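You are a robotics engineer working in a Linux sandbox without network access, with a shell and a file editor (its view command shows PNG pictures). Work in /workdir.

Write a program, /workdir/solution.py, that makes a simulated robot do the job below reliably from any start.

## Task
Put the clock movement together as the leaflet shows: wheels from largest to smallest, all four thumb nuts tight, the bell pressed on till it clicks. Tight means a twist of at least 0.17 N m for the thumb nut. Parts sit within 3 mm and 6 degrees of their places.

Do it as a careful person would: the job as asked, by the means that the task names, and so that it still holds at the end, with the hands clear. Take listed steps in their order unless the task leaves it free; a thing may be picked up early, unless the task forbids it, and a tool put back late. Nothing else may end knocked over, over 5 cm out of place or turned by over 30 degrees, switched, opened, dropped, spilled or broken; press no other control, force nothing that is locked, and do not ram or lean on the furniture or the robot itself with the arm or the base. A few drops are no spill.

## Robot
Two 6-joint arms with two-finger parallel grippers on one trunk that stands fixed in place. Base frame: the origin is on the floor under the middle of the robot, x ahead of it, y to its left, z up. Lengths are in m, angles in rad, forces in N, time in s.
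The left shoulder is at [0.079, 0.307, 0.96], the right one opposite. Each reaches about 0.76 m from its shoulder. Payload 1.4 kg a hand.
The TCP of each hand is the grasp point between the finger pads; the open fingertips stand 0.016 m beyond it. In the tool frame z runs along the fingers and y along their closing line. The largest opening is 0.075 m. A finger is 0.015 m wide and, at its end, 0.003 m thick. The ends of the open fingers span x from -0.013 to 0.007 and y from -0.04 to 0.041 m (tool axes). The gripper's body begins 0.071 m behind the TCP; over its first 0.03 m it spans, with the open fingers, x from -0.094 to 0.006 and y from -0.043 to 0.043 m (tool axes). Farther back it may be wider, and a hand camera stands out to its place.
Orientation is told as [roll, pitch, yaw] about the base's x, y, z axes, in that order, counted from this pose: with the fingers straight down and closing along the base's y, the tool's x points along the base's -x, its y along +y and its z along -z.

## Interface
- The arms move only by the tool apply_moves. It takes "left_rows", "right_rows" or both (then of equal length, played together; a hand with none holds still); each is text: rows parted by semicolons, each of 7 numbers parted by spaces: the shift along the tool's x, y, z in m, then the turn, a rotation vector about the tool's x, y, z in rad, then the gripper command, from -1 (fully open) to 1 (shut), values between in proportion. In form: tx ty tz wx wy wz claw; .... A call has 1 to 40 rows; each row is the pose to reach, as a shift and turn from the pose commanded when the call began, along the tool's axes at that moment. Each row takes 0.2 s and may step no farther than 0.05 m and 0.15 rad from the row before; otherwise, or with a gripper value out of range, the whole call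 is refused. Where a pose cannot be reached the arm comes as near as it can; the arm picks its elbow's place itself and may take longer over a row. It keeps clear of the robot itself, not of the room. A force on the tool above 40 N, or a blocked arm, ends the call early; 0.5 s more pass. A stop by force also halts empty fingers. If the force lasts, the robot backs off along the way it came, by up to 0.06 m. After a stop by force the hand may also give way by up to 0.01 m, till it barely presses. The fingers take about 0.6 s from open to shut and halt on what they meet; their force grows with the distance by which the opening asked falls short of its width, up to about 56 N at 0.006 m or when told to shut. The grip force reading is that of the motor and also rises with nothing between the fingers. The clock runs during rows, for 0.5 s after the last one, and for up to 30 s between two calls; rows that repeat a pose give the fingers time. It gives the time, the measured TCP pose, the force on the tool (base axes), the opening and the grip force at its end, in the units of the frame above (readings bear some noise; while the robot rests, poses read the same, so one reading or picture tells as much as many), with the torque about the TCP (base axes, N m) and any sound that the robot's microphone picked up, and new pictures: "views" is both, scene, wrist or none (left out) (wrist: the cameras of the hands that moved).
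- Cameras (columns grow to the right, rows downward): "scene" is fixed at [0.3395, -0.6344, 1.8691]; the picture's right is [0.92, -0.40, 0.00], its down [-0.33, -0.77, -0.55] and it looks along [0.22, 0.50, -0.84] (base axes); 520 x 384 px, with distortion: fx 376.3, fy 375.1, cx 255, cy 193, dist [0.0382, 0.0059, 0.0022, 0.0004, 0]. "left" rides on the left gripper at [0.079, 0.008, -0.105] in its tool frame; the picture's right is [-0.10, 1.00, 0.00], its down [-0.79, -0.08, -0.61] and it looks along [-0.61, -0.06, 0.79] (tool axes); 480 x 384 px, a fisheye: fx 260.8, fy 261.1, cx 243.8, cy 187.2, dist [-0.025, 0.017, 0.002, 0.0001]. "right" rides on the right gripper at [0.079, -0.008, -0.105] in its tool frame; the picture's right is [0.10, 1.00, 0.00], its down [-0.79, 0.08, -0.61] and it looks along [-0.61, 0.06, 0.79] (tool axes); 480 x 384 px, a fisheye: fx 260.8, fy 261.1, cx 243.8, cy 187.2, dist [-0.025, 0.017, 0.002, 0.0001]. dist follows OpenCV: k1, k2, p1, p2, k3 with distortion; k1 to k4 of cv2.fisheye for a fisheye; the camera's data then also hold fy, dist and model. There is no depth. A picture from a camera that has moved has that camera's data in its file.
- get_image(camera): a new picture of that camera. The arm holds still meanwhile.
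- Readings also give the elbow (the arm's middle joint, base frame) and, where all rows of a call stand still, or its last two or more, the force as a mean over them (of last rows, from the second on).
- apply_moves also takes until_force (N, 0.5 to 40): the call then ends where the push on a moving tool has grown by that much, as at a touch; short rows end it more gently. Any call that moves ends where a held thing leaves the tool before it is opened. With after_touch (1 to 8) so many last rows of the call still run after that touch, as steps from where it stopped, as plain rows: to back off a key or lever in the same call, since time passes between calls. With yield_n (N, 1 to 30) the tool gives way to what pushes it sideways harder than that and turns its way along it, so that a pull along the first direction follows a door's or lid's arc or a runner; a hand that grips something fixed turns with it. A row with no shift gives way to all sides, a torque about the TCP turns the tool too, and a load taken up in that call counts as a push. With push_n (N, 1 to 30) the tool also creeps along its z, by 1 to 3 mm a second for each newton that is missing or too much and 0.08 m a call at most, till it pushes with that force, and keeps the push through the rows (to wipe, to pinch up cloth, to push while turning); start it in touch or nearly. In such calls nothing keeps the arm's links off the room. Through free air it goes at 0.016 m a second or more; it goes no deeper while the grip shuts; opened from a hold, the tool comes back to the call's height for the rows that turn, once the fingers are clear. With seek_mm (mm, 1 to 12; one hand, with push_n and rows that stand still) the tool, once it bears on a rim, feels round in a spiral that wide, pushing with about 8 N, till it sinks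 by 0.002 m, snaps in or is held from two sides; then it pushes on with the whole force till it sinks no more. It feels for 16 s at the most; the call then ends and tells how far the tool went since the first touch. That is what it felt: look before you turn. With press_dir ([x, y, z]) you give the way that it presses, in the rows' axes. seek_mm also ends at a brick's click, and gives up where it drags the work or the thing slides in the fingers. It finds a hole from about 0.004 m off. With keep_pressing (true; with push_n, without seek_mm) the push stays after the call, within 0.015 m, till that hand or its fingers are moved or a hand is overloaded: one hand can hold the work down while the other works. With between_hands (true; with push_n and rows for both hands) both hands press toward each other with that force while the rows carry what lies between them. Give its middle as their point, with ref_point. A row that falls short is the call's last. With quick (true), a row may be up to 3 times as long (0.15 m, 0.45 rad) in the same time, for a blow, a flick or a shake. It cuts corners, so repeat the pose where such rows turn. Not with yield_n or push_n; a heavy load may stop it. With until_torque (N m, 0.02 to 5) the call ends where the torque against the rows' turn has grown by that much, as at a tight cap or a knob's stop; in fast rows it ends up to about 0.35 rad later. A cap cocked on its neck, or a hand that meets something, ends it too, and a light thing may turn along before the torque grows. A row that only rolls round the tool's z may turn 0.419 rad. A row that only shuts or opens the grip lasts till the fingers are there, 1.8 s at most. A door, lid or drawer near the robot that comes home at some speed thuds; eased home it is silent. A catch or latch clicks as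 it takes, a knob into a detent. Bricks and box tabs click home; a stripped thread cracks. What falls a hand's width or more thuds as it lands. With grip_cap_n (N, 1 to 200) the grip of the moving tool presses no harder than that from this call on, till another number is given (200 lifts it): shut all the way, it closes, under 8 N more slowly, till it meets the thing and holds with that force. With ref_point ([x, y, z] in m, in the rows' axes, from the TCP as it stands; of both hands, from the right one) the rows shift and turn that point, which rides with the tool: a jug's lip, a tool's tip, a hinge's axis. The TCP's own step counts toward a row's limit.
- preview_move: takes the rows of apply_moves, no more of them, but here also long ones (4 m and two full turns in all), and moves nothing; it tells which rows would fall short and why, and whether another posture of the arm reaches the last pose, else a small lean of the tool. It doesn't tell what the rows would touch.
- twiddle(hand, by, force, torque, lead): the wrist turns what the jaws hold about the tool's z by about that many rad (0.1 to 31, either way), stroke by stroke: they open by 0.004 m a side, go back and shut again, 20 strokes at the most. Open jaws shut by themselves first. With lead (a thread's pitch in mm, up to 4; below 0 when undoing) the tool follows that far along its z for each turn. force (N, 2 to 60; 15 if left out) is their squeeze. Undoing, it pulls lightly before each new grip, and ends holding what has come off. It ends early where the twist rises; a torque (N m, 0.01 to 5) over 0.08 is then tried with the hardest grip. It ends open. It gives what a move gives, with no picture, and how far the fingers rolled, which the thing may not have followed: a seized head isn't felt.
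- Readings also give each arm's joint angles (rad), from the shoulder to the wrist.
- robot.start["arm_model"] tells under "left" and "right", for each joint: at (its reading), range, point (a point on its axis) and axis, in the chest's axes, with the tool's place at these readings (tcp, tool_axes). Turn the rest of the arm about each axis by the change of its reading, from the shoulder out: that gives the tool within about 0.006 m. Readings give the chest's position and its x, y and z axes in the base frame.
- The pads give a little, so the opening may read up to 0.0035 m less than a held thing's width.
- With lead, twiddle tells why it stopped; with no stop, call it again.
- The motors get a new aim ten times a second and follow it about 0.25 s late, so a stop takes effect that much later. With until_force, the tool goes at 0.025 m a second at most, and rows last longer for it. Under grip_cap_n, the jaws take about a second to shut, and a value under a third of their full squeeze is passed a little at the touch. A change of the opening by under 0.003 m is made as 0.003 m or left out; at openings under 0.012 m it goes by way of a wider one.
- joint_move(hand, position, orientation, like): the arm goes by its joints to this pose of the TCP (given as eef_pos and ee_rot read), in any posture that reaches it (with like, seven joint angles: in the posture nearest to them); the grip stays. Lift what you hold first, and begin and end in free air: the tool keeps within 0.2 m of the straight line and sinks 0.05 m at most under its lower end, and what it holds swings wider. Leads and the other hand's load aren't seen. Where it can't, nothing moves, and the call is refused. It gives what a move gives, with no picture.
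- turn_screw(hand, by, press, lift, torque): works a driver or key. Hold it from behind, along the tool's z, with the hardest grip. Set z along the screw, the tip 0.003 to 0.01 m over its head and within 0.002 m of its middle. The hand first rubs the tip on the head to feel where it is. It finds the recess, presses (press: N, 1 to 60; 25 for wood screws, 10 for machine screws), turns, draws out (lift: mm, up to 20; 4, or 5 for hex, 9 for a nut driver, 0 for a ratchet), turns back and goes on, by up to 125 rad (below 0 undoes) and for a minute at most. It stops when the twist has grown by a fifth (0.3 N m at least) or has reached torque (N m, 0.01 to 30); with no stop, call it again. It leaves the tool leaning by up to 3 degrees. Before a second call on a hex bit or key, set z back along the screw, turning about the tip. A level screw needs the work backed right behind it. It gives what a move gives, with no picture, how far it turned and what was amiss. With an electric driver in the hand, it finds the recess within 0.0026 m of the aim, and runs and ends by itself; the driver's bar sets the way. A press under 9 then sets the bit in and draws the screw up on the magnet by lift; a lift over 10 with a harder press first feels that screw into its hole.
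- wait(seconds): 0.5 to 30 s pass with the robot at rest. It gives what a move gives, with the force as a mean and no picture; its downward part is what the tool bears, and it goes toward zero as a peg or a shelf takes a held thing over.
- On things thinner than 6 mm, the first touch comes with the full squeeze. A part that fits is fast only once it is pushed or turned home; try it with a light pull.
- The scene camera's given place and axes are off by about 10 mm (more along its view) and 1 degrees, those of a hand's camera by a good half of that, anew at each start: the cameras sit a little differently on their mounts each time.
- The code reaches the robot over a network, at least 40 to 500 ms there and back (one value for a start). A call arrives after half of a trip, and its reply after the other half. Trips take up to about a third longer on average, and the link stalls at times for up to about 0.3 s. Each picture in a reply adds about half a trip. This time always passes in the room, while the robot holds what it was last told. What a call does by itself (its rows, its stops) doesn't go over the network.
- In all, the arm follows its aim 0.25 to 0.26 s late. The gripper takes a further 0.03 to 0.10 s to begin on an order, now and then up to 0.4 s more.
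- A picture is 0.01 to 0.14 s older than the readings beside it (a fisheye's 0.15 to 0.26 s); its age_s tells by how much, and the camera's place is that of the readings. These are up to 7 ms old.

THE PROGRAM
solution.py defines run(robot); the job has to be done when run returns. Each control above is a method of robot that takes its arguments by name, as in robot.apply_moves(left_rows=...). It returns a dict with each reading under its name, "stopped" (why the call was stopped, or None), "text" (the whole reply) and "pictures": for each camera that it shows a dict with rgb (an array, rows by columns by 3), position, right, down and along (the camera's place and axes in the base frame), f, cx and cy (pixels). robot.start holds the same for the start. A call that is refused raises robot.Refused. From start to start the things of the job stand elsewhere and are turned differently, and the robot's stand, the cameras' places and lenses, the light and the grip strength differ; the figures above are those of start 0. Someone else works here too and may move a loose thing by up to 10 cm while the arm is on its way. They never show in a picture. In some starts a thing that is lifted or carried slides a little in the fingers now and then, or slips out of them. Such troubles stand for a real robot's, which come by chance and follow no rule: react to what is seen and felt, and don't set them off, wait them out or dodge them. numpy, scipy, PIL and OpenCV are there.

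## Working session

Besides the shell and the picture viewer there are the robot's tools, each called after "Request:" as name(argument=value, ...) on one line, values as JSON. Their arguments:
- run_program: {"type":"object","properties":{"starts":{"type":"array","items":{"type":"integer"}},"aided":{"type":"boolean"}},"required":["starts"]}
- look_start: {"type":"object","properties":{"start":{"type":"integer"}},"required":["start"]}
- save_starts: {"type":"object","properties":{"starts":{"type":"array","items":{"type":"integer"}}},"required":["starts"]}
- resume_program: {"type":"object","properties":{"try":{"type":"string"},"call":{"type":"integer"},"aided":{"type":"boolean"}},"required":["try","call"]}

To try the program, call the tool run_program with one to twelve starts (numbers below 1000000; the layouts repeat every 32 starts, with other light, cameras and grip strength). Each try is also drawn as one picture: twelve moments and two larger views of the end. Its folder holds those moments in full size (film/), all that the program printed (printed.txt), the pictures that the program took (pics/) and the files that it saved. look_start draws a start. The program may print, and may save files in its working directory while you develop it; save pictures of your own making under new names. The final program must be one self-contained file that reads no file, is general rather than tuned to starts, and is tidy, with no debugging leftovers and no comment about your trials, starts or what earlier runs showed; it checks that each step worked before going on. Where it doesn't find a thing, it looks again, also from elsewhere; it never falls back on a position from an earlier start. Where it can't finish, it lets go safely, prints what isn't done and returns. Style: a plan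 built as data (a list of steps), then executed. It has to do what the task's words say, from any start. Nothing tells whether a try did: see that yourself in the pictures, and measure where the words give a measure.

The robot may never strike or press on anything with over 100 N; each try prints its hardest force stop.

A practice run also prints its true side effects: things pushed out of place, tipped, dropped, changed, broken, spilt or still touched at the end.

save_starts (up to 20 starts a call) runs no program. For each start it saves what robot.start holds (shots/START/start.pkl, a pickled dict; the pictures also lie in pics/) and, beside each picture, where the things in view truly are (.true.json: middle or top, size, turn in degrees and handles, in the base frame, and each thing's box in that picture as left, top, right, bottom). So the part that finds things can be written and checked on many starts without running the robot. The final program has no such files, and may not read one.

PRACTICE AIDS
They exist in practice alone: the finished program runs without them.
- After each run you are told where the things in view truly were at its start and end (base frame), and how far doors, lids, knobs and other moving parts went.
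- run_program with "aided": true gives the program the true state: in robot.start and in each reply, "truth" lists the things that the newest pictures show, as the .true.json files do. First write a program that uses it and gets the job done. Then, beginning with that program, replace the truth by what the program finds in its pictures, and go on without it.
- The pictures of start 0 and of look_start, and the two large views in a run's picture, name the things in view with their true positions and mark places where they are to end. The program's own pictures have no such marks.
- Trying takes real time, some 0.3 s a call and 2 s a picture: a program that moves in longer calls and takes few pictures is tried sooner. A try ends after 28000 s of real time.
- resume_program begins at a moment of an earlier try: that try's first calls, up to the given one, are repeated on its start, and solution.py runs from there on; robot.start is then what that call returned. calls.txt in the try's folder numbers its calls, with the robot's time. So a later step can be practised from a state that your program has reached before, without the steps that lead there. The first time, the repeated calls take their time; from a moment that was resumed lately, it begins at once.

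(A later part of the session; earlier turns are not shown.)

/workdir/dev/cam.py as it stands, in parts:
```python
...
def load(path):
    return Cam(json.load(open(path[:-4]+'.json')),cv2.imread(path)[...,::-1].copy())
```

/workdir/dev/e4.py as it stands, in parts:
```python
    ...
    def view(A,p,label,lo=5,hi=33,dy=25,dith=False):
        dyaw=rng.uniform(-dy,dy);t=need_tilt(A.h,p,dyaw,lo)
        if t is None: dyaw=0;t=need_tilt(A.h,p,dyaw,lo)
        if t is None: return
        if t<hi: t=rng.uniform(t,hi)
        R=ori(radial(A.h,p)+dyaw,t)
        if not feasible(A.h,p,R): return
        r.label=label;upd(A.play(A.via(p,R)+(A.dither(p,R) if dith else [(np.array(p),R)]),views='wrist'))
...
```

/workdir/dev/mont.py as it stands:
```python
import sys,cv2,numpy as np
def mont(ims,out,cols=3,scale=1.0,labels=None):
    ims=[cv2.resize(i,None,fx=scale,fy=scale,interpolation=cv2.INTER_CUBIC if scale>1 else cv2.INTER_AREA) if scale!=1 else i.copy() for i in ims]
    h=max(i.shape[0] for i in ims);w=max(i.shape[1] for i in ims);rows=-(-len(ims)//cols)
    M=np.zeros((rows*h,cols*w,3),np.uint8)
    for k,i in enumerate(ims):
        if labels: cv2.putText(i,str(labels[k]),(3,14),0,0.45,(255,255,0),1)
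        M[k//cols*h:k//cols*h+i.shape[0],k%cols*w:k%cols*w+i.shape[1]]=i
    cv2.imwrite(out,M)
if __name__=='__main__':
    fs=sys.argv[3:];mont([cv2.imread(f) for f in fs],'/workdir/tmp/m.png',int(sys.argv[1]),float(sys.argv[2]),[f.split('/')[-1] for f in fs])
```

View /workdir/tmp/m1.png

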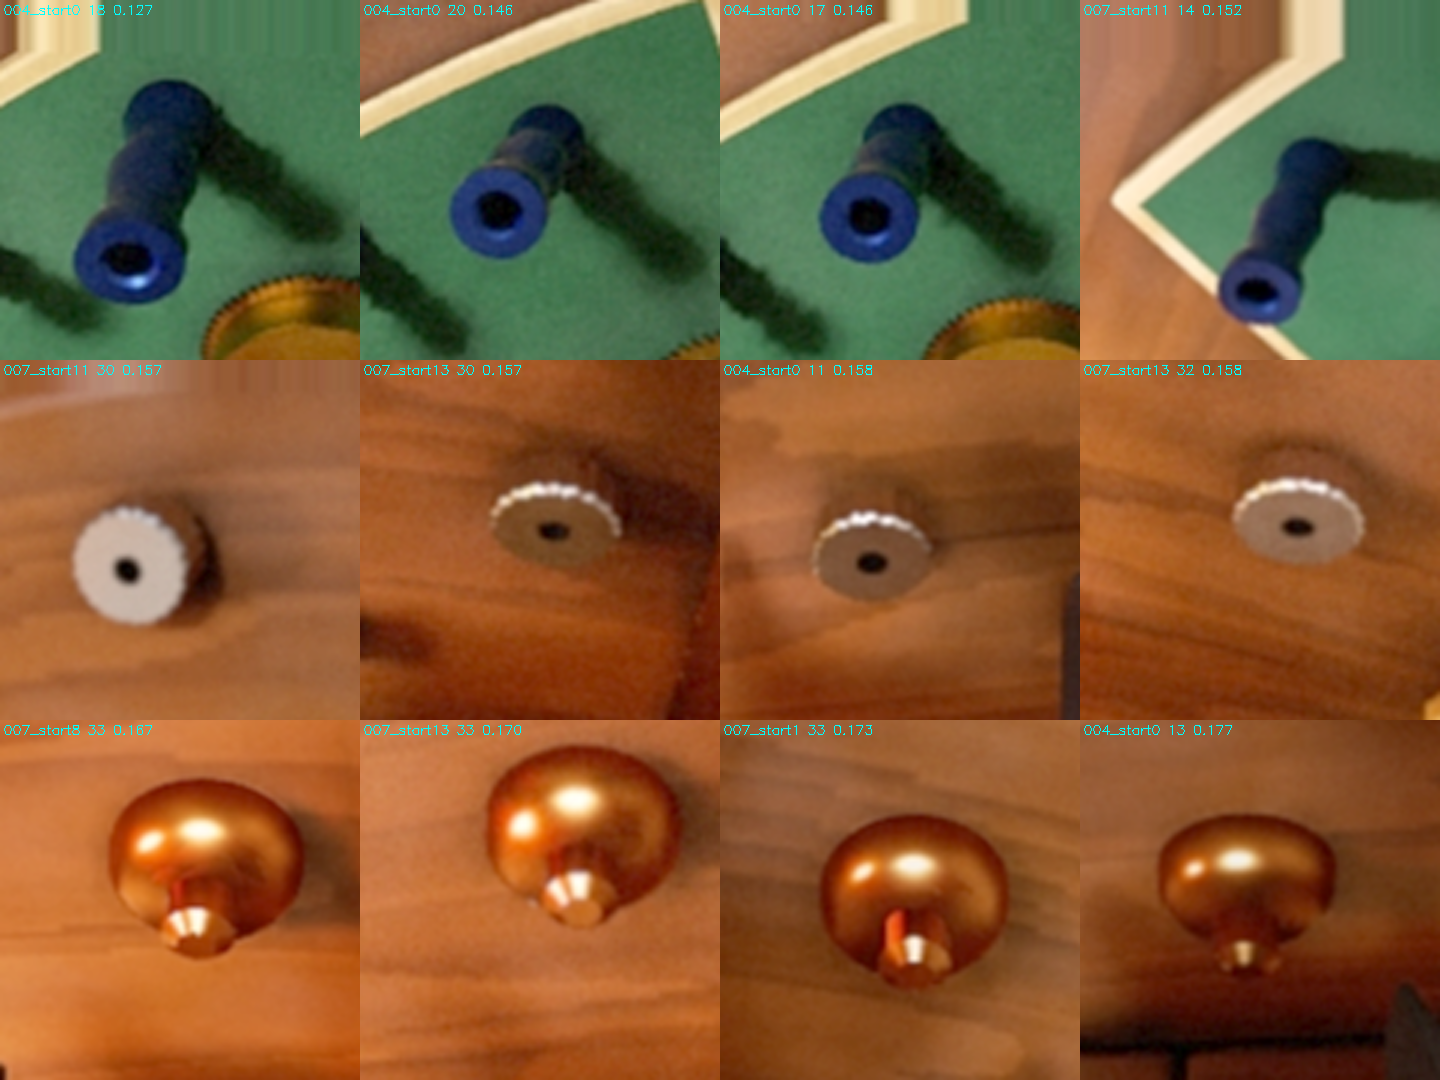

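View /workdir/tmp/m.png

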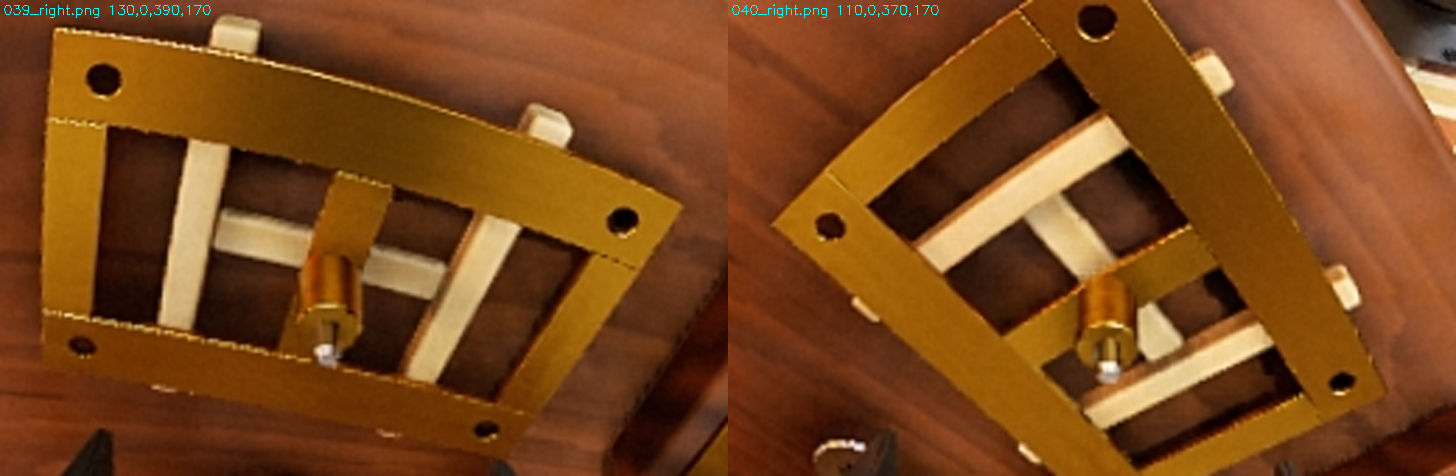

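```bash
cd /workdir/dev; python3 - <<'E'
import json,glob,numpy as np
from collections import defaultdict
D=defaultdict(list)
for i in range(32):
    T={}
    for f in glob.glob(f'../shots/{i}/pics/*.true.json'):
        for t in json.load(open(f))['things']: T[(t['name'],tuple(t['centre']))]=t
    T=list(T.values());P=np.array([t['centre'][:2] for t in T if t['name']=='blued pillar']);c=P.mean(0)
    a=np.radians([t['yaw'] for t in T if t['name']=='spring barrel'][0]);R=np.array([[np.cos(a),-np.sin(a)],[np.sin(a),np.cos(a)]])
    W={t['name']:t['centre'][:2] for t in T if 'wheel' in t['name'] or 'barrel' in t['name'] or 'baize' in t['name']}
    d=np.array(W['small wheel'])-W['large wheel'];a=np.arctan2(d[1],d[0]);R=np.array([[np.cos(a),-np.sin(a)],[np.sin(a),np.cos(a)]])
    for n,p in W.items(): D[n].append((p-c)@R*1000)
    for k,p in enumerate(sorted(((P-c)@R*1000).tolist())): D[k].append(p)
for n,v in D.items(): print(n,np.mean(v,0).round(2),np.std(v,0).round(2),len(v))
E
mkdir -p /workdir/src
```

```text
spring barrel [-26.9   67.98] [0.4  0.33] 32
large wheel [-103.89   67.96] [0.36 0.23] 32
middle wheel [46.04 67.97] [0.37 0.34] 32
small wheel [109.09  67.96] [0.33 0.23] 32
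0 [-8.405e+01  4.000e-02] [0.23 0.35] 32
1 [-28.02   0.05] [0.21 0.27] 32
2 [28.08 -0.  ] [0.21 0.26] 32
3 [ 8.4e+01 -8.0e-02] [0.24 0.25] 32
green baize board [ 0.93 37.81] [0.32 0.27] 10
```

```bash
cd /workdir/src; cat > 10_math.py <<'E'
"""Puts the clock movement together.

The hand cameras fit outline models of the parts to their pictures. One Kalman filter holds the places of the parts
together with the errors of the arms' joint readings, so every move is aimed at what was last seen.
"""
import math
from dataclasses import dataclass, field

import cv2
import numpy as np
from scipy.spatial.transform import Rotation

MM = 0.001
DEG = math.pi / 180
BENCH = 0.76
UP = np.array([0.0, 0.0, 1.0])


class Trouble(Exception):
    """A step did not work."""


# ---------------------------------------------------------------- poses (4 x 4 matrices)

def spin(vector):
    return cv2.Rodrigues(np.asarray(vector, float))[0]


def pose(place=(0, 0, 0), axes=None):
    out = np.eye(4)
    out[:3, 3] = place
    if axes is not None:
        out[:3, :3] = axes
    return out


def upright(x, y, z, yaw=0.0):
    return pose((x, y, z), spin(UP * yaw))


def inverse(a):
    return pose(-a[:3, :3].T @ a[:3, 3], a[:3, :3].T)


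def nudged(a, step):
    """The pose after a shift and a turn along its own axes."""
    return a @ pose(step[:3], spin(step[3:]))


def step_between(a, b):
    turn = a[:3, :3].T @ b[:3, :3]
    sine = np.array([turn[2, 1] - turn[1, 2], turn[0, 2] - turn[2, 0], turn[1, 0] - turn[0, 1]]) / 2
    small = np.trace(turn) > 2.9999
    return np.r_[a[:3, :3].T @ (b[:3, 3] - a[:3, 3]), sine if small else Rotation.from_matrix(turn).as_rotvec()]


def shifted(a, by):
    return pose(a[:3, 3] + by, a[:3, :3])


def carried(a, points):
    return points @ a[:3, :3].T + a[:3, 3]


def yaw_of(a):
    return math.atan2(a[1, 0], a[0, 0])


def wrapped(angle, period=2 * math.pi):
    return (angle + period / 2) % period - period / 2


def unit(vectors):
    return vectors / (np.linalg.norm(vectors, axis=-1, keepdims=True) + 1e-12)


def spread(flat, height, lean, yaw):
    """Standard deviations of a pose, given in mm and degrees."""
    return np.array([flat * MM, flat * MM, height * MM, lean * DEG, lean * DEG, yaw * DEG])


# ---------------------------------------------------------------- the arms' kinematics

DOWN = np.diag([-1.0, 1.0, -1.0])
SHOULDER = {'left': np.array([0.06, 0.3, 0.96]), 'right': np.array([0.06, -0.3, 0.96])}
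JOINT_AXES = np.array([[0, 0, 1], [0, 1, 0], [0, 1, 0], [0, 1, 0], [1, 0, 0], [0, 0, 1]], float)
LINKS = np.array([[0.02, 0, 0], [0, 0, 0.264], [-0.06, 0, 0.245], [0, 0, 0.074], [0, 0, 0], [0.044, 0, 0.1663]])
JOINT_LOW = np.array([-2.58, -1.536, 0.035, -1.536, -1.536, -2.059])
JOINT_HIGH = np.array([2.58, 2.059, 3.054, 1.536, 1.536, 2.059])


def tool_pose(side, joints):
    place, axes = SHOULDER[side], np.eye(3)
    for angle, axis, link in zip(joints, JOINT_AXES, LINKS):
        axes = axes @ spin(axis * angle)
        place = place + axes @ link
    return pose(place, axes)


def joints_for(side, tool):
    """The joint angles for a tool pose, and the length by which the arm could stretch farther."""
    axes = tool[:3, :3]
    wrist = tool[:3, 3] - axes @ LINKS[5] - SHOULDER[side]
    swing = math.atan2(wrist[1], wrist[0])
    local = spin(-UP * swing) @ axes
    pitch = math.atan2(local[0, 2], local[2, 2]) % (2 * math.pi)
    out = math.hypot(wrist[0], wrist[1]) - LINKS[0, 0] - LINKS[3, 2] * math.sin(pitch)
    rise = wrist[2] - LINKS[3, 2] * math.cos(pitch)
    upper, fore, span = LINKS[1, 2], math.hypot(LINKS[2, 0], LINKS[2, 2]), math.hypot(out, rise)
    bend = math.acos(min(1, max(-1, (span ** 2 - upper ** 2 - fore ** 2) / (2 * upper * fore))))
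    shoulder = math.atan2(out, rise) - math.atan2(fore * math.sin(bend), upper + fore * math.cos(bend))
    elbow = bend + math.atan2(-LINKS[2, 0], LINKS[2, 2])
    joints = [swing, shoulder, elbow, pitch - shoulder - elbow, -math.asin(min(1, max(-1, local[1, 2]))),
              math.atan2(local[1, 0], local[1, 1])]
    return np.array(joints), upper + fore - span


def hand_pose(place, heading, tilt):
    """The tool at a place, its fingers closing level and leaning from straight down toward the heading."""
    return pose(place, spin(UP * heading) @ spin((0, -tilt, 0)) @ DOWN)


E
cat > 20_shapes.py <<'E'
# ---------------------------------------------------------------- shapes of the things (mm, from the middle of the foot)

# How the inside of an edge differs from its outside, as weights on the logarithms of red, green and blue.
DARK, LIGHT, GREY, BLUE, BRASS, GREEN, COPPER, ANY = range(8)
TONES = np.array([[-.5, -.4, -.1], [.3, .4, .3], [-.8, 0, .9], [0, -1, 1], [.2, .7, -.8], [-1, .7, .1], [.4, -.4, -.6]],
                 np.float32)


@dataclass
class Edge:
    points: np.ndarray
    along: np.ndarray
    inward: np.ndarray
    tone: int
    weight: float = 1.0
    bulge: float = 0.0


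@dataclass
class Solid:
    """An upright cylinder (depth None) or box."""
    radius: float
    low: float
    high: float
    at: tuple = (0, 0)
    depth: float = None

    def distance(self, points):
        x, y, z = np.moveaxis(points / MM, -1, 0)
        x, y = x - self.at[0], y - self.at[1]
        if self.depth is None:
            side = np.hypot(x, y) - self.radius
        else:
            side = np.maximum(abs(x) - self.radius, abs(y) - self.depth)
        return np.maximum(side, np.maximum(self.low - z, z - self.high)) * MM

    def hides(self, eye, points):
        start, way = points / MM - [*self.at, 0], (eye - points) / MM + 1e-9
        ends = [((self.low - start[:, 2]) / way[:, 2], (self.high - start[:, 2]) / way[:, 2])]
        if self.depth is None:
            a, b = (way[:, :2] ** 2).sum(1), (way[:, :2] * start[:, :2]).sum(1)
            root = np.sqrt(np.maximum(0, b * b - a * ((start[:, :2] ** 2).sum(1) - self.radius ** 2)))
            ends.append(((-b - root) / a, (-b + root) / a))
        else:
            ends += [((-half - start[:, k]) / way[:, k], (half - start[:, k]) / way[:, k])
                     for k, half in enumerate((self.radius, self.depth))]
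        enter, leave = np.min(ends, 1).max(0).clip(0), np.max(ends, 1).min(0).clip(None, 1)
        return (leave - enter) * np.linalg.norm(way, axis=1) > 1.0


def ring(radius, z, tone, at=(0, 0), weight=1.0):
    count = int(np.clip(radius * 2.4, 8, 40))
    angles = np.arange(count) * 2 * math.pi / count
    out = np.c_[np.cos(angles), np.sin(angles), np.zeros(count)]
    return [Edge(out * radius + [*at, z], np.cross(UP, out) * 2 * math.pi * radius / count, -out, tone, weight)]


def line(a, b, inward, tone, weight=1.0, bulge=0.0, pitch=6):
    a, b = np.array(a, float), np.array(b, float)
    count = max(1, round(np.linalg.norm(b - a) / pitch))
    points = a + (b - a) * ((np.arange(count) + 0.5) / count)[:, None]
    return [Edge(points, np.tile((b - a) / count, (count, 1)), np.tile(inward, (count, 1)), tone, weight, bulge)]


def oblong(half_x, half_y, z, tone, at=(0, 0), weight=1.0, hollow=False):
    corners = np.array([[1, 1, 0], [-1, 1, 0], [-1, -1, 0], [1, -1, 0]]) * [half_x, half_y, 0] + [*at, z]
    sides = []
    for a, b in zip(corners, np.roll(corners, -1, 0)):
        way = unit(b - a)
        sides += line(a + 2 * way, b - 2 * way, np.cross(UP, way) * (-1 if hollow else 1), tone, weight)
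    return [Edge(*(np.vstack([getattr(side, name) for side in sides]) for name in ('points', 'along', 'inward')), tone, weight)]


def rod(radius, low, high, tone, at=(0, 0), weight=1.0):
    """The two outlines of an upright cylinder; where they lie depends on the view."""
    left, right = (line((*at, low), (*at, high), np.array([side, 0, 0]), tone, pitch=4.5)[0] for side in (1, -1))
    return [Edge(*(np.vstack([getattr(left, name), getattr(right, name)]) for name in ('points', 'along', 'inward')),
                 tone, weight, radius)]


class Shape:
    def __init__(self, edges, solids, round_=True):
        self.edges, self.solids, self.round = edges, solids, round_
        self.points, self.along = (np.vstack([getattr(edge, name) for edge in edges]) * MM for name in ('points', 'along'))
        self.inward = np.vstack([edge.inward for edge in edges]).astype(float)
        self.group = np.concatenate([[k] * len(edge.points) for k, edge in enumerate(edges)])
        self.tone, self.weight, self.bulge = (np.array([getattr(edge, name) for edge in edges])[self.group]
                                              for name in ('tone', 'weight', 'bulge'))

    def seen_from(self, eye):
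        """Points on the edges, the way inward from them, and which of them the thing itself hides."""
        points, inward, side = self.points.copy(), self.inward.copy(), self.bulge > 0
        inward[side] = np.cross(UP, unit((eye - points[side]) * [1, 1, 0])) * inward[side, :1]
        points[side] -= inward[side] * self.bulge[side, None] * MM
        return points, inward, self.hides(eye, points)

    def hides(self, eye, points):
        return np.any([solid.hides(eye, points) for solid in self.solids] + [np.zeros(len(points), bool)], 0)

    def distance(self, points):
        return np.min([solid.distance(points) for solid in self.solids], 0)


PLATE_TOP, PIN_TOP, STUD_TOP = 33, 65, 87
WHEEL_HEIGHT, HUB_RADIUS, PILLAR_HEIGHT, NUT_HEIGHT, NUT_RADIUS = 40, 6.5, 42, 14, 12.2
FRONT_SHEET, POST_TOP, POST_RADIUS, BELL_HEIGHT = 3, 23, 6.5, 28
BAIZE = 8
STUDS = [(62, 41), (-62, 41), (-62, -41), (62, -41)]
PINS = [(-37.3, -2.1), (-4.7, 11.4), (18.8, -9.7), (40.4, 7.2)]
WHEEL_PEGS = [(-28, 30), (-105, 30), (45, 30), (108, 30)]
PILLAR_PEGS = [(-85, -38), (-29, -38), (27, -38), (83, -38)]


def wheel(radius, z, tone, edges=(), solids=()):
    top = ring(HUB_RADIUS, WHEEL_HEIGHT, GREY) + ring(2, WHEEL_HEIGHT, DARK, weight=2)
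    return Shape(top + ring(radius, z, tone) + list(edges),
                 [Solid(HUB_RADIUS - 0.5, 0, WHEEL_HEIGHT - 0.2), Solid(radius - 1, z - 2, z - 0.2), *solids])


BACK_PLATE = Shape(
    oblong(74, 53, PLATE_TOP, BRASS)
    + [edge for at in STUDS for edge in rod(2.5, PLATE_TOP + 2, STUD_TOP - 1, ANY, at, 0.6)]
    + [edge for at in PINS for edge in rod(1.6, PLATE_TOP + 2, PIN_TOP - 1, ANY, at, 0.6)],
    [Solid(82, 0, 24, depth=60), Solid(73.5, 0, PLATE_TOP - 0.3, depth=52.5)]
    + [Solid(2, 0, STUD_TOP, at) for at in STUDS] + [Solid(1.2, 0, PIN_TOP, at) for at in PINS], False)
FRONT_PLATE = Shape(
    oblong(72, 51, FRONT_SHEET, BRASS)
    + [edge for x in (-32.5, 32.5) for edge in oblong(25.5, 27, FRONT_SHEET, BRASS, (x, 0), hollow=True)]
    + [edge for at in STUDS for edge in ring(3.5, FRONT_SHEET, DARK, at)]
    + rod(POST_RADIUS, FRONT_SHEET + 2, POST_TOP - 1, ANY, weight=0.6) + rod(2.2, POST_TOP + 2, 32, ANY, weight=0.6),
    [Solid(71.5, 0, FRONT_SHEET - 0.3, (0, y), 11.5) for y in (-39, 39)]
    + [Solid(6.5, 0, FRONT_SHEET - 0.3, (x, 0), 28) for x in (-65, 0, 65)]
    + [Solid(POST_RADIUS - 0.5, 0, POST_TOP), Solid(1.8, 0, 33)], False)
TRAY = Shape(oblong(126, 58, BAIZE, GREEN), [Solid(130, 0, BAIZE - 0.3, depth=62)], False)
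WHEELS = [wheel(25, 4, BRASS, ring(21.5, 15, BRASS), [Solid(21, 0, 14.8)]), wheel(21.5, 11, BRASS),
          wheel(17.5, 18, BRASS), wheel(13, 25, ANY)]
PILLAR = Shape(ring(8, PILLAR_HEIGHT, BLUE) + ring(3.5, PILLAR_HEIGHT - 1, DARK) + ring(8, 0.5, BLUE)
               + rod(6.5, 8, 34, BLUE), [Solid(6, 0, PILLAR_HEIGHT - 1.5), Solid(7.6, 0, 3), Solid(7.6, 38, PILLAR_HEIGHT - 1.5)])
NUT = Shape(ring(NUT_RADIUS, NUT_HEIGHT, GREY) + ring(2.7, NUT_HEIGHT, DARK, weight=2), [Solid(NUT_RADIUS - 0.5, 0, NUT_HEIGHT - 0.2)])
BELL = Shape(ring(22, 1, COPPER) + ring(7, 25, ANY, weight=0.5), [Solid(21, 1, 4), Solid(17, 0, 10), Solid(6, 0, BELL_HEIGHT - 3.5)])

# A finger's outline in the tool frame, y counted from its pad: the back edge, the end, then the outer edge.
FINGER = np.array([[-62.5, 3, -50], [-9.1, -0.2, 12.4], [5.3, 0.15, 16], [5.4, 2.85, 16], [6.2, 7.5, -12.1], [6.3, 23.4, -50]])


def fingers(opening):
    edges = []
    for side in (1, -1):
        corners = (FINGER + [0, opening / MM / 2, 0]) * [1, side, 1]
        parts = [(0.25, 0.95, (1, side, -1)), (0.1, 0.9, (0, side, -1)), (0.1, 0.9, (-1, 0, -1)),
                 (0.05, 0.95, (0, -side, 0)), (0.05, 0.75, (0, -side, 0))]
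        for a, b, (first, last, inward) in zip(corners, corners[1:], parts):
            edges += line(a + (b - a) * first, a + (b - a) * last, unit(np.array(inward, float)), GREY, pitch=4)
    return Shape(edges, [], False)


E
cat > 30_vision.py <<'E'
# ---------------------------------------------------------------- fitting shapes to pictures

@dataclass
class Fit:
    """Where a shape lies in a camera's frame, and what its edges alone tell about a further step from there."""
    pose: np.ndarray
    information: np.ndarray
    pull: np.ndarray
    score: float
    shown: float
    detail: dict = field(default_factory=dict)


class Picture:
    EDGE = 0.045

    def __init__(self, data):
        self.focal, self.centre = np.array([data['f'], data['fy']]), np.array([data['cx'], data['cy']])
        self.bend = np.array(data['dist'])
        self.rgb = np.asarray(data['rgb'], np.float32)
        self.size = np.array(self.rgb.shape[1::-1])
        level = np.median(self.rgb[10:160].mean(2))
        self.colours = np.log(cv2.GaussianBlur(self.rgb, (0, 0), 0.6) + 0.2 * level + 3)
        self.blind = np.zeros(self.rgb.shape[:2], np.uint8)
        self.slopes = {}

    def pixels(self, points):
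        radius = np.hypot(points[..., 0], points[..., 1]) + 1e-12
        angle = np.arctan2(radius, points[..., 2])
        scale = angle * np.polyval([*self.bend[::-1], 1], angle * angle) / radius
        return points[..., :2] * scale[..., None] * self.focal + self.centre

    def cover(self, points):
        """Marks the hull of these points as hidden."""
        hull = cv2.convexHull(self.pixels(points).clip(-2000, 2000).round().astype(np.int32))
        cv2.fillConvexPoly(self.blind, hull, 1)
        cv2.polylines(self.blind, [hull], True, 1, 4)

    def shows(self, pixels):
        inside = ((pixels > 3) & (pixels < self.size - 4)).all(-1)
        at = (pixels * inside[..., None]).round().astype(int)
        return inside & (self.blind[at[..., 1], at[..., 0]] == 0)

    def slope(self, blur):
        """The gradient of the colours, by rows, columns, direction and colour."""
        if blur not in self.slopes:
            soft = cv2.GaussianBlur(self.colours, (0, 0), blur)
            self.slopes[blur] = np.stack([cv2.Sobel(soft, cv2.CV_32F, *order) for order in ((1, 0), (0, 1))], 2) * (blur + 1) / 16
        return self.slopes[blur]

    @staticmethod
    def toned(rise, tones):
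        signed = (rise * TONES[np.minimum(tones, ANY - 1)]).sum(-1)
        return np.where(tones == ANY, np.linalg.norm(rise, axis=-1) * 0.5, signed)

    def trace(self, shape, at, screens):
        """The shape's edges in the picture: where they are, how they run and how a step of the shape moves them."""
        eye = inverse(at)[:3, 3]
        points, inward, hidden = shape.seen_from(eye)
        seen = carried(at, points)
        for other, place in screens:
            local = inverse(place)
            hidden |= other.hides(local[:3, 3], carried(local, seen))
        pixels = self.pixels(seen)
        moves = np.stack([(self.pixels(seen + 1e-5 * axis) - pixels) / 1e-5 for axis in at[:3, :3].T], -1)
        along = np.einsum('nij,nj->ni', moves, shape.along)
        normal = unit(along[:, ::-1] * [1, -1])
        normal *= np.sign(np.einsum('ni,nij,nj->n', normal, moves, inward))[:, None]
        moves = np.concatenate([moves, np.cross(points[:, None], moves)], -1)
        weight = shape.weight * (~hidden & self.shows(pixels)) * np.minimum(1, np.linalg.norm(along, axis=1) / 2 + 0.3)
        return pixels, along, normal, moves, weight

    def edges_near(self, pixels, along, normal, tones, reach):
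        """For each point the way along its normal to the best edge of its tone, and that edge's strength."""
        ways = np.arange(-reach - 1.5, reach + 1.6, 0.5)
        grid = (pixels[:, None, None] + np.linspace(-0.4, 0.4, 5)[:, None, None] * along[:, None, None]
                + ways[:, None] * normal[:, None, None]).reshape(-1, len(ways), 2).astype(np.float32)
        values = cv2.remap(self.colours, grid, None, cv2.INTER_CUBIC, borderMode=cv2.BORDER_REPLICATE)
        values = values.reshape(len(pixels), 5, len(ways), 3).mean(1)
        rise, ways = self.toned(values[:, 4:] - values[:, :-4], tones[:, None]) / 2, ways[2:-2]
        before, here, after = rise[:, :-2], rise[:, 1:-1], rise[:, 2:]
        worth = np.where((here >= before) & (here > after), here, 0).clip(0) * np.exp(-(ways[1:-1] / reach) ** 2)
        best = (np.arange(len(pixels)), worth.argmax(1))
        fine = (before[best] - after[best]) / np.minimum(before[best] - 2 * here[best] + after[best], -1e-6) / 4
        return ways[1:-1][best[1]] + fine.clip(-0.25, 0.25), np.where(worth[best] > 0, here[best], 0)

    def guesses(self, shape, at, covariance, screens):
        """The steps, among many that the covariance allows, after which the shape lies best on edges."""
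        pixels, _, normal, moves, weight = self.trace(shape, at, screens)
        use = np.flatnonzero(weight > 0)
        if len(use) < 6:
            return [np.zeros(6)]
        use = use[::max(1, len(use) // 70)]
        root = np.linalg.cholesky(covariance)
        across = np.einsum('ni,nij->nj', normal[use], moves[use]) @ root
        _, sizes, axes = np.linalg.svd(across / math.sqrt(len(use)), full_matrices=False)
        if sizes[0] < 0.7:
            return [np.zeros(6)]
        blur = 1.0 if sizes[0] < 4 or shape.round else 2.0
        while True:
            ticks = [np.arange(-count, count + 1) * blur / size for size in sizes[:4] for count in [int(3 * size / blur)]]
            if np.prod([len(tick) for tick in ticks]) < 30000:
                break
            blur += 0.5
        tries = np.stack(np.meshgrid(*ticks), -1).reshape(-1, 4)
        tries = tries[(tries ** 2).sum(1) < 11]
        steps = tries @ axes[:4] @ root.T
        where = (pixels[use] + np.einsum('nij,kj->kni', moves[use], steps)).round().astype(int).clip(0, self.size - 1)
        rise = np.einsum('knic,ni->knc', self.slope(blur)[where[..., 1], where[..., 0]], normal[use].astype(np.float32))
        strength = self.toned(rise, shape.tone[use]).clip(0) * (self.blind[where[..., 1], where[..., 0]] == 0)
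        scores = (strength / (strength + 1.5 * self.EDGE)) @ weight[use] / weight[use].sum() - 0.004 * (tries ** 2).sum(1)
        found = []
        while len(found) < 4 and scores.max() > (0.75 * found[0][0] if found else -1):
            best = scores.argmax()
            found.append((scores[best], steps[best]))
            scores[np.linalg.norm((tries - tries[best]) * sizes[:4], axis=1) < 2.5 * blur] = -2
        return [step for _, step in found]

    def refine(self, shape, expected, covariance, step, screens, reaches):
        groups = np.eye(len(shape.edges))[shape.group]
        belief = np.diag(np.r_[np.zeros(6), np.full(len(shape.edges), 0.3 ** -2)])
        prior = np.linalg.inv(covariance)
        for reach in reaches:
            at = nudged(expected, step)
            pixels, along, normal, moves, weight = self.trace(shape, at, screens)
            way, strength = self.edges_near(pixels, along, normal, shape.tone, reach)
            sure = strength ** 2 / (strength ** 2 + self.EDGE ** 2)
            rows = np.hstack([np.einsum('ni,nij->nj', normal, moves), groups])
            miss = way
            for _ in range(3):
                trust = 2.5 * weight * sure / (1 + (miss / (reach / 3)) ** 2)
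                information, pull = rows.T @ (rows * trust[:, None]) + belief, rows.T @ (trust * way)
                whole = information.copy()
                whole[:6, :6] += prior
                change = np.linalg.solve(whole, pull - np.r_[prior @ step, np.zeros(len(shape.edges))])
                miss = way - rows @ change
            step = step + change[:6]
        coupling = information[:6, 6:] @ np.linalg.inv(information[6:, 6:])
        agrees = sure * np.exp(-(miss / 1.0) ** 2)
        return Fit(at, information[:6, :6] - coupling @ information[6:, :6], pull[:6] - coupling @ pull[6:],
                   (agrees @ weight) / (weight.sum() + 2), weight.sum() / shape.weight.sum(),
                   dict(pixels=pixels, normal=normal, moves=moves, weight=weight, way=way, trust=trust, agrees=agrees,
                        surprise=step @ prior @ step))

    def fit(self, shape, expected, covariance, screens=()):
        covariance = covariance + np.eye(6) * 1e-10
        reaches = (3, 2, 2) if shape.round else (6, 4, 3, 2, 2)
        fits = [self.refine(shape, expected, covariance, step, screens, reaches)
                for step in self.guesses(shape, expected, covariance, screens)]
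        return max(fits, key=lambda fit: fit.score - 0.004 * fit.detail['surprise'])


E
cat > ../dev/build.sh <<'E'
#!/bin/bash
cd /workdir/src; cat [0-9]*.py > ../dev/core.py
E
chmod +x ../dev/build.sh; ../dev/build.sh; cd ../dev; cat > viz.py <<'E'
import cv2,numpy as np
from mont import mont
def draw(pic,fits,z=3,box=None,gamma=.75):
    a=pic.rgb[...,::-1];a=(255*(a/max(150,np.percentile(a,99.5))).clip(0,1)**gamma).astype(np.uint8)
    im=cv2.resize(a,None,fx=z,fy=z,interpolation=cv2.INTER_CUBIC);U=[]
    for f in fits:
        d=f.detail
        for uv,w,g in zip(d['pixels'],d['weight'],d['agrees']):
            if w>0:
                p=((uv+.5)*z-.5)*8;cv2.circle(im,(int(p[0]),int(p[1])),7 if z<3 else 9,(0,255,0) if g>.4 else (255,0,255),-1,cv2.LINE_AA,3);U.append(uv)
    if box is None: return im
    if len(box)==2:
        c=((np.min(U,0)+np.max(U,0))/2).astype(int) if U else np.array([240,100]);x=int(np.clip(c[0]-box[0]//2,0,480-box[0]));y=int(np.clip(c[1]-box[1]//2,0,384-box[1]));box=(x,y,x+box[0],y+box[1])
    return im[int(box[1]*z):int(box[3]*z),int(box[0]*z):int(box[2]*z)]
E
cat > u1.py <<'E'
import pickle,time
from core import *
from viz import *
np.set_printoptions(precision=1,suppress=True,linewidth=150)
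def campose(d):
    u,_,v=np.linalg.svd(np.array([d['right'],d['down'],d['along']]).T);return pose(d['position'],u@v)
def readpose(rep,h): return pose(rep[h+'_eef_pos'],Rotation.from_euler('xyz',rep[h+'_ee_rot']).as_matrix()@DOWN)
if __name__=='__main__':
  ims=[];L=[];M=[]
  for i in range(32):
    s=pickle.load(open(f'../shots/{i}/start.pkl','rb'))
    for h in SHOULDER:
        d=s['pictures'][h];p=Picture(d);mount=inverse(readpose(s,h))@campose(d);E=inverse(mount)
        A=np.eye(6);A[:3,:3]=mount[:3,:3];C=A@np.diag(np.r_[np.array([3.5,3.5,9])*MM,[.5*DEG]*3]**2)@A.T
        t=time.time();f=p.fit(fingers(s[h+'_opening']),E,C);st=step_between(E,f.pose);v=mount[:3,:3].T@st[:3]/MM
        M.append(np.r_[v,st[3:]/DEG,f.score])
        ims.append((f.score,draw(p,[f],1.5,(60,130,420,290)),f'{i} {h} {f.score:.2f}'))
  M=np.array(M);print(time.time()-t,M.mean(0),M.std(0),np.sort(M[:,-1]).round(2).tolist())
  ims.sort(key=lambda x:x[0]);mont([x[1] for x in ims[:9]],'../tmp/m.png',3,1,[x[2] for x in ims[:9]])
E
python3 u1.py
```

```text
0.024554729461669922 [-0.7  0.7 -2.8  0.2  0.1 -0.   0.5] [3.8 2.8 6.6 0.4 0.3 0.3 0.2] [0.27, 0.27, 0.27, 0.29, 0.29, 0.3, 0.3, 0.31, 0.31, 0.32, 0.32, 0.33, 0.33, 0.33, 0.35, 0.35, 0.36, 0.36, 0.36, 0.37, 0.39, 0.39, 0.4, 0.41, 0.41, 0.45, 0.48, 0.5, 0.51, 0.55, 0.57, 0.57, 0.58, 0.58, 0.59, 0.59, 0.59, 0.59, 0.62, 0.63, 0.64, 0.64, 0.64, 0.65, 0.65, 0.65, 0.65, 0.66, 0.66, 0.67, 0.67, 0.68, 0.68, 0.69, 0.7, 0.71, 0.71, 0.72, 0.72, 0.72, 0.73, 0.75, 0.75, 0.77]
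```

View /workdir/tmp/m.png

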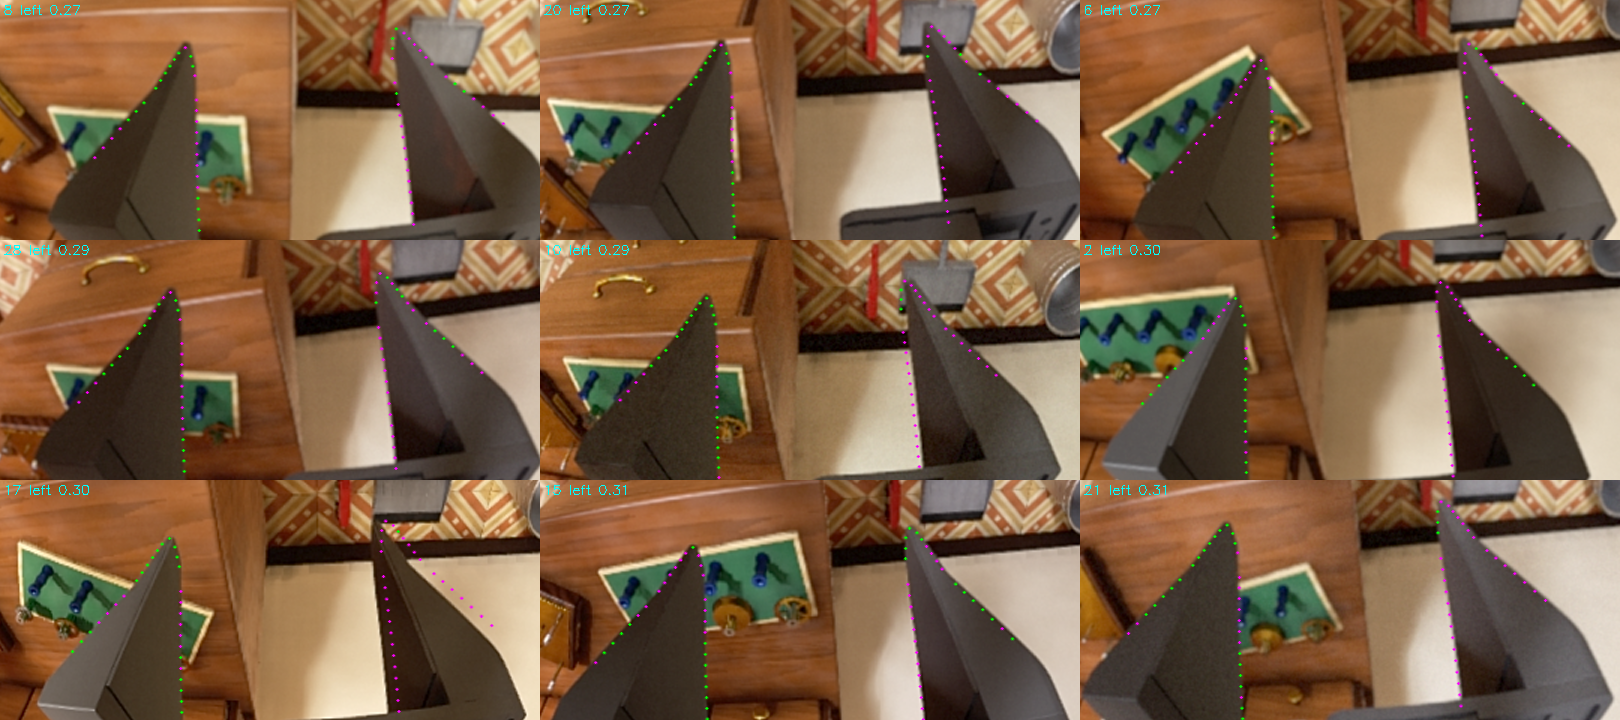

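```bash
cd /workdir/src; python3 - <<'E'
import re
s=open('20_shapes.py').read()
s=s.replace("DARK, LIGHT, GREY, BLUE, BRASS, GREEN, COPPER, ANY = range(8)","DARK, SOOT, GREY, BLUE, BRASS, GREEN, COPPER, ANY = range(8)").replace("[.3, .4, .3]","[-.9, 0, .25]")
s=s.replace("unit(np.array(inward, float)), GREY, pitch=4)","unit(np.array(inward, float)), SOOT, pitch=4)")
open('20_shapes.py','w').write(s)
E
cd ../dev; ./build.sh; python3 u1.py; cat > u2.py <<'E'
from u1 import *
np.set_printoptions(precision=2)
for run in ['007_start1','007_start8','007_start11','007_start13','008_start1','008_start13','008_start31']:
    L=pickle.load(open(f'../runs/{run}/log.pkl','rb'))
    for h in SHOULDER:
        R=[o for n,k,o in L if h in o.get('pictures',{}) and o.get(h+'_opening',0)>.074][:16];d=R[0]['pictures'][h];mount=inverse(readpose(R[0],h))@campose(d);E=inverse(mount)
        A=np.eye(6);A[:3,:3]=mount[:3,:3];C=A@np.diag(np.r_[np.array([3.5,3.5,9])*MM,[.5*DEG]*3]**2)@A.T;M=[]
        for rgb in [np.mean([o['pictures'][h]['rgb'] for o in R[1:5]],0)]+[o['pictures'][h]['rgb'] for o in R]:
            f=Picture(dict(d,rgb=rgb)).fit(fingers(.075),E,C);st=step_between(E,f.pose);M.append(np.r_[st[:3]/MM,st[3:]/DEG,f.score])
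        M=np.array(M);print(run,h,M[0],np.median(M[1:],0),1.5*np.median(abs(M[1:]-np.median(M[1:],0)),0)[:6])
E
python3 u2.py
```

```text
0.024762868881225586 [-0.7  0.  -0.8  0.1  0.2 -0.   0.7] [3.6 2.9 6.8 0.3 0.2 0.2 0.1] [0.57, 0.59, 0.59, 0.62, 0.63, 0.63, 0.63, 0.65, 0.65, 0.65, 0.66, 0.66, 0.67, 0.67, 0.68, 0.68, 0.68, 0.68, 0.68, 0.68, 0.69, 0.69, 0.69, 0.7, 0.7, 0.71, 0.72, 0.72, 0.72, 0.72, 0.72, 0.73, 0.74, 0.75, 0.76, 0.76, 0.77, 0.77, 0.77, 0.78, 0.78, 0.78, 0.78, 0.78, 0.78, 0.78, 0.79, 0.79, 0.79, 0.79, 0.81, 0.81, 0.81, 0.82, 0.83, 0.83, 0.83, 0.83, 0.84, 0.84, 0.85, 0.86, 0.86, 0.86]
007_start1 left [  4.86  -1.7  -13.84   0.22   0.12  -0.09   0.9 ] [  4.83  -1.7  -13.74   0.22   0.07  -0.14   0.81] [0.07 0.06 0.32 0.1  0.07 0.06]
007_start1 right [ 1.11 -4.41 -2.49  0.58  0.13  0.15  0.9 ] [ 1.08 -4.41 -2.34  0.54  0.07  0.12  0.8 ] [0.08 0.06 0.22 0.16 0.07 0.07]
007_start8 left [ 3.96  5.42 -1.66 -0.46  0.3   0.32  0.82] [ 4.01  5.36 -1.43 -0.14  0.08  0.29  0.68] [0.12 0.12 0.22 0.22 0.2  0.11]
007_start8 right [ 5.53  5.41  1.97 -0.17  0.29  0.03  0.87] [ 5.54  5.47  1.9  -0.17  0.25  0.07  0.72] [0.11 0.11 0.31 0.08 0.07 0.09]
007_start11 left [-5.31  0.08  6.12  0.33  0.3  -0.14  0.88] [-5.32  0.12  5.93  0.39  0.2  -0.13  0.8 ] [0.04 0.06 0.39 0.08 0.1  0.1 ]
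007_start11 right [-1.89 -4.77 -0.75  0.33  0.23 -0.09  0.86] [-2.04 -4.75 -0.4   0.37  0.07 -0.06  0.65] [0.22 0.12 0.26 0.15 0.08 0.12]
007_start13 left [-6.72  3.45  4.87  0.11 -0.27 -0.32  0.88] [-6.7   3.45  4.64  0.19 -0.33 -0.29  0.78] [0.11 0.05 0.43 0.15 0.11 0.12]
007_start13 right [ 5.24  1.28 -7.52 -0.14  0.01  0.2   0.89] [ 5.22  1.2  -7.51 -0.11 -0.    0.08  0.78] [0.11 0.06 0.34 0.11 0.07 0.12]
008_start1 left [  4.61  -1.68 -13.44   0.21   0.14  -0.07   0.92] [  4.58  -1.72 -13.41   0.26   0.13  -0.12   0.89] [0.03 0.02 0.1  0.02 0.04 0.05]
008_start1 right [ 0.9  -4.39 -2.17  0.5   0.06  0.09  0.82] [ 0.9  -4.43 -1.83  0.4   0.04 -0.05  0.66] [0.05 0.02 0.28 0.14 0.07 0.07]
008_start13 left [-6.79  3.46  4.67  0.09 -0.3  -0.33  0.89] [-6.64  3.44  4.51  0.19 -0.37 -0.37  0.86] [0.05 0.02 0.06 0.02 0.03 0.05]
008_start13 right [ 4.92  1.25 -6.88 -0.14  0.04  0.08  0.86] [ 4.84  1.34 -6.57 -0.24 -0.08  0.06  0.65] [0.14 0.05 0.16 0.04 0.08 0.06]
008_start31 left [ 4.99 -0.5   1.4  -0.23  0.25  0.07  0.9 ] [ 5.04 -0.54  1.33 -0.19  0.15 -0.02  0.86] [0.04 0.06 0.1  0.09 0.08 0.06]
008_start31 right [-8.13  0.28  5.4  -0.1  -0.21 -0.13  0.86] [-7.96  0.43  5.32 -0.05 -0.33  0.03  0.65] [0.18 0.04 0.22 0.06 0.11 0.07]
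```

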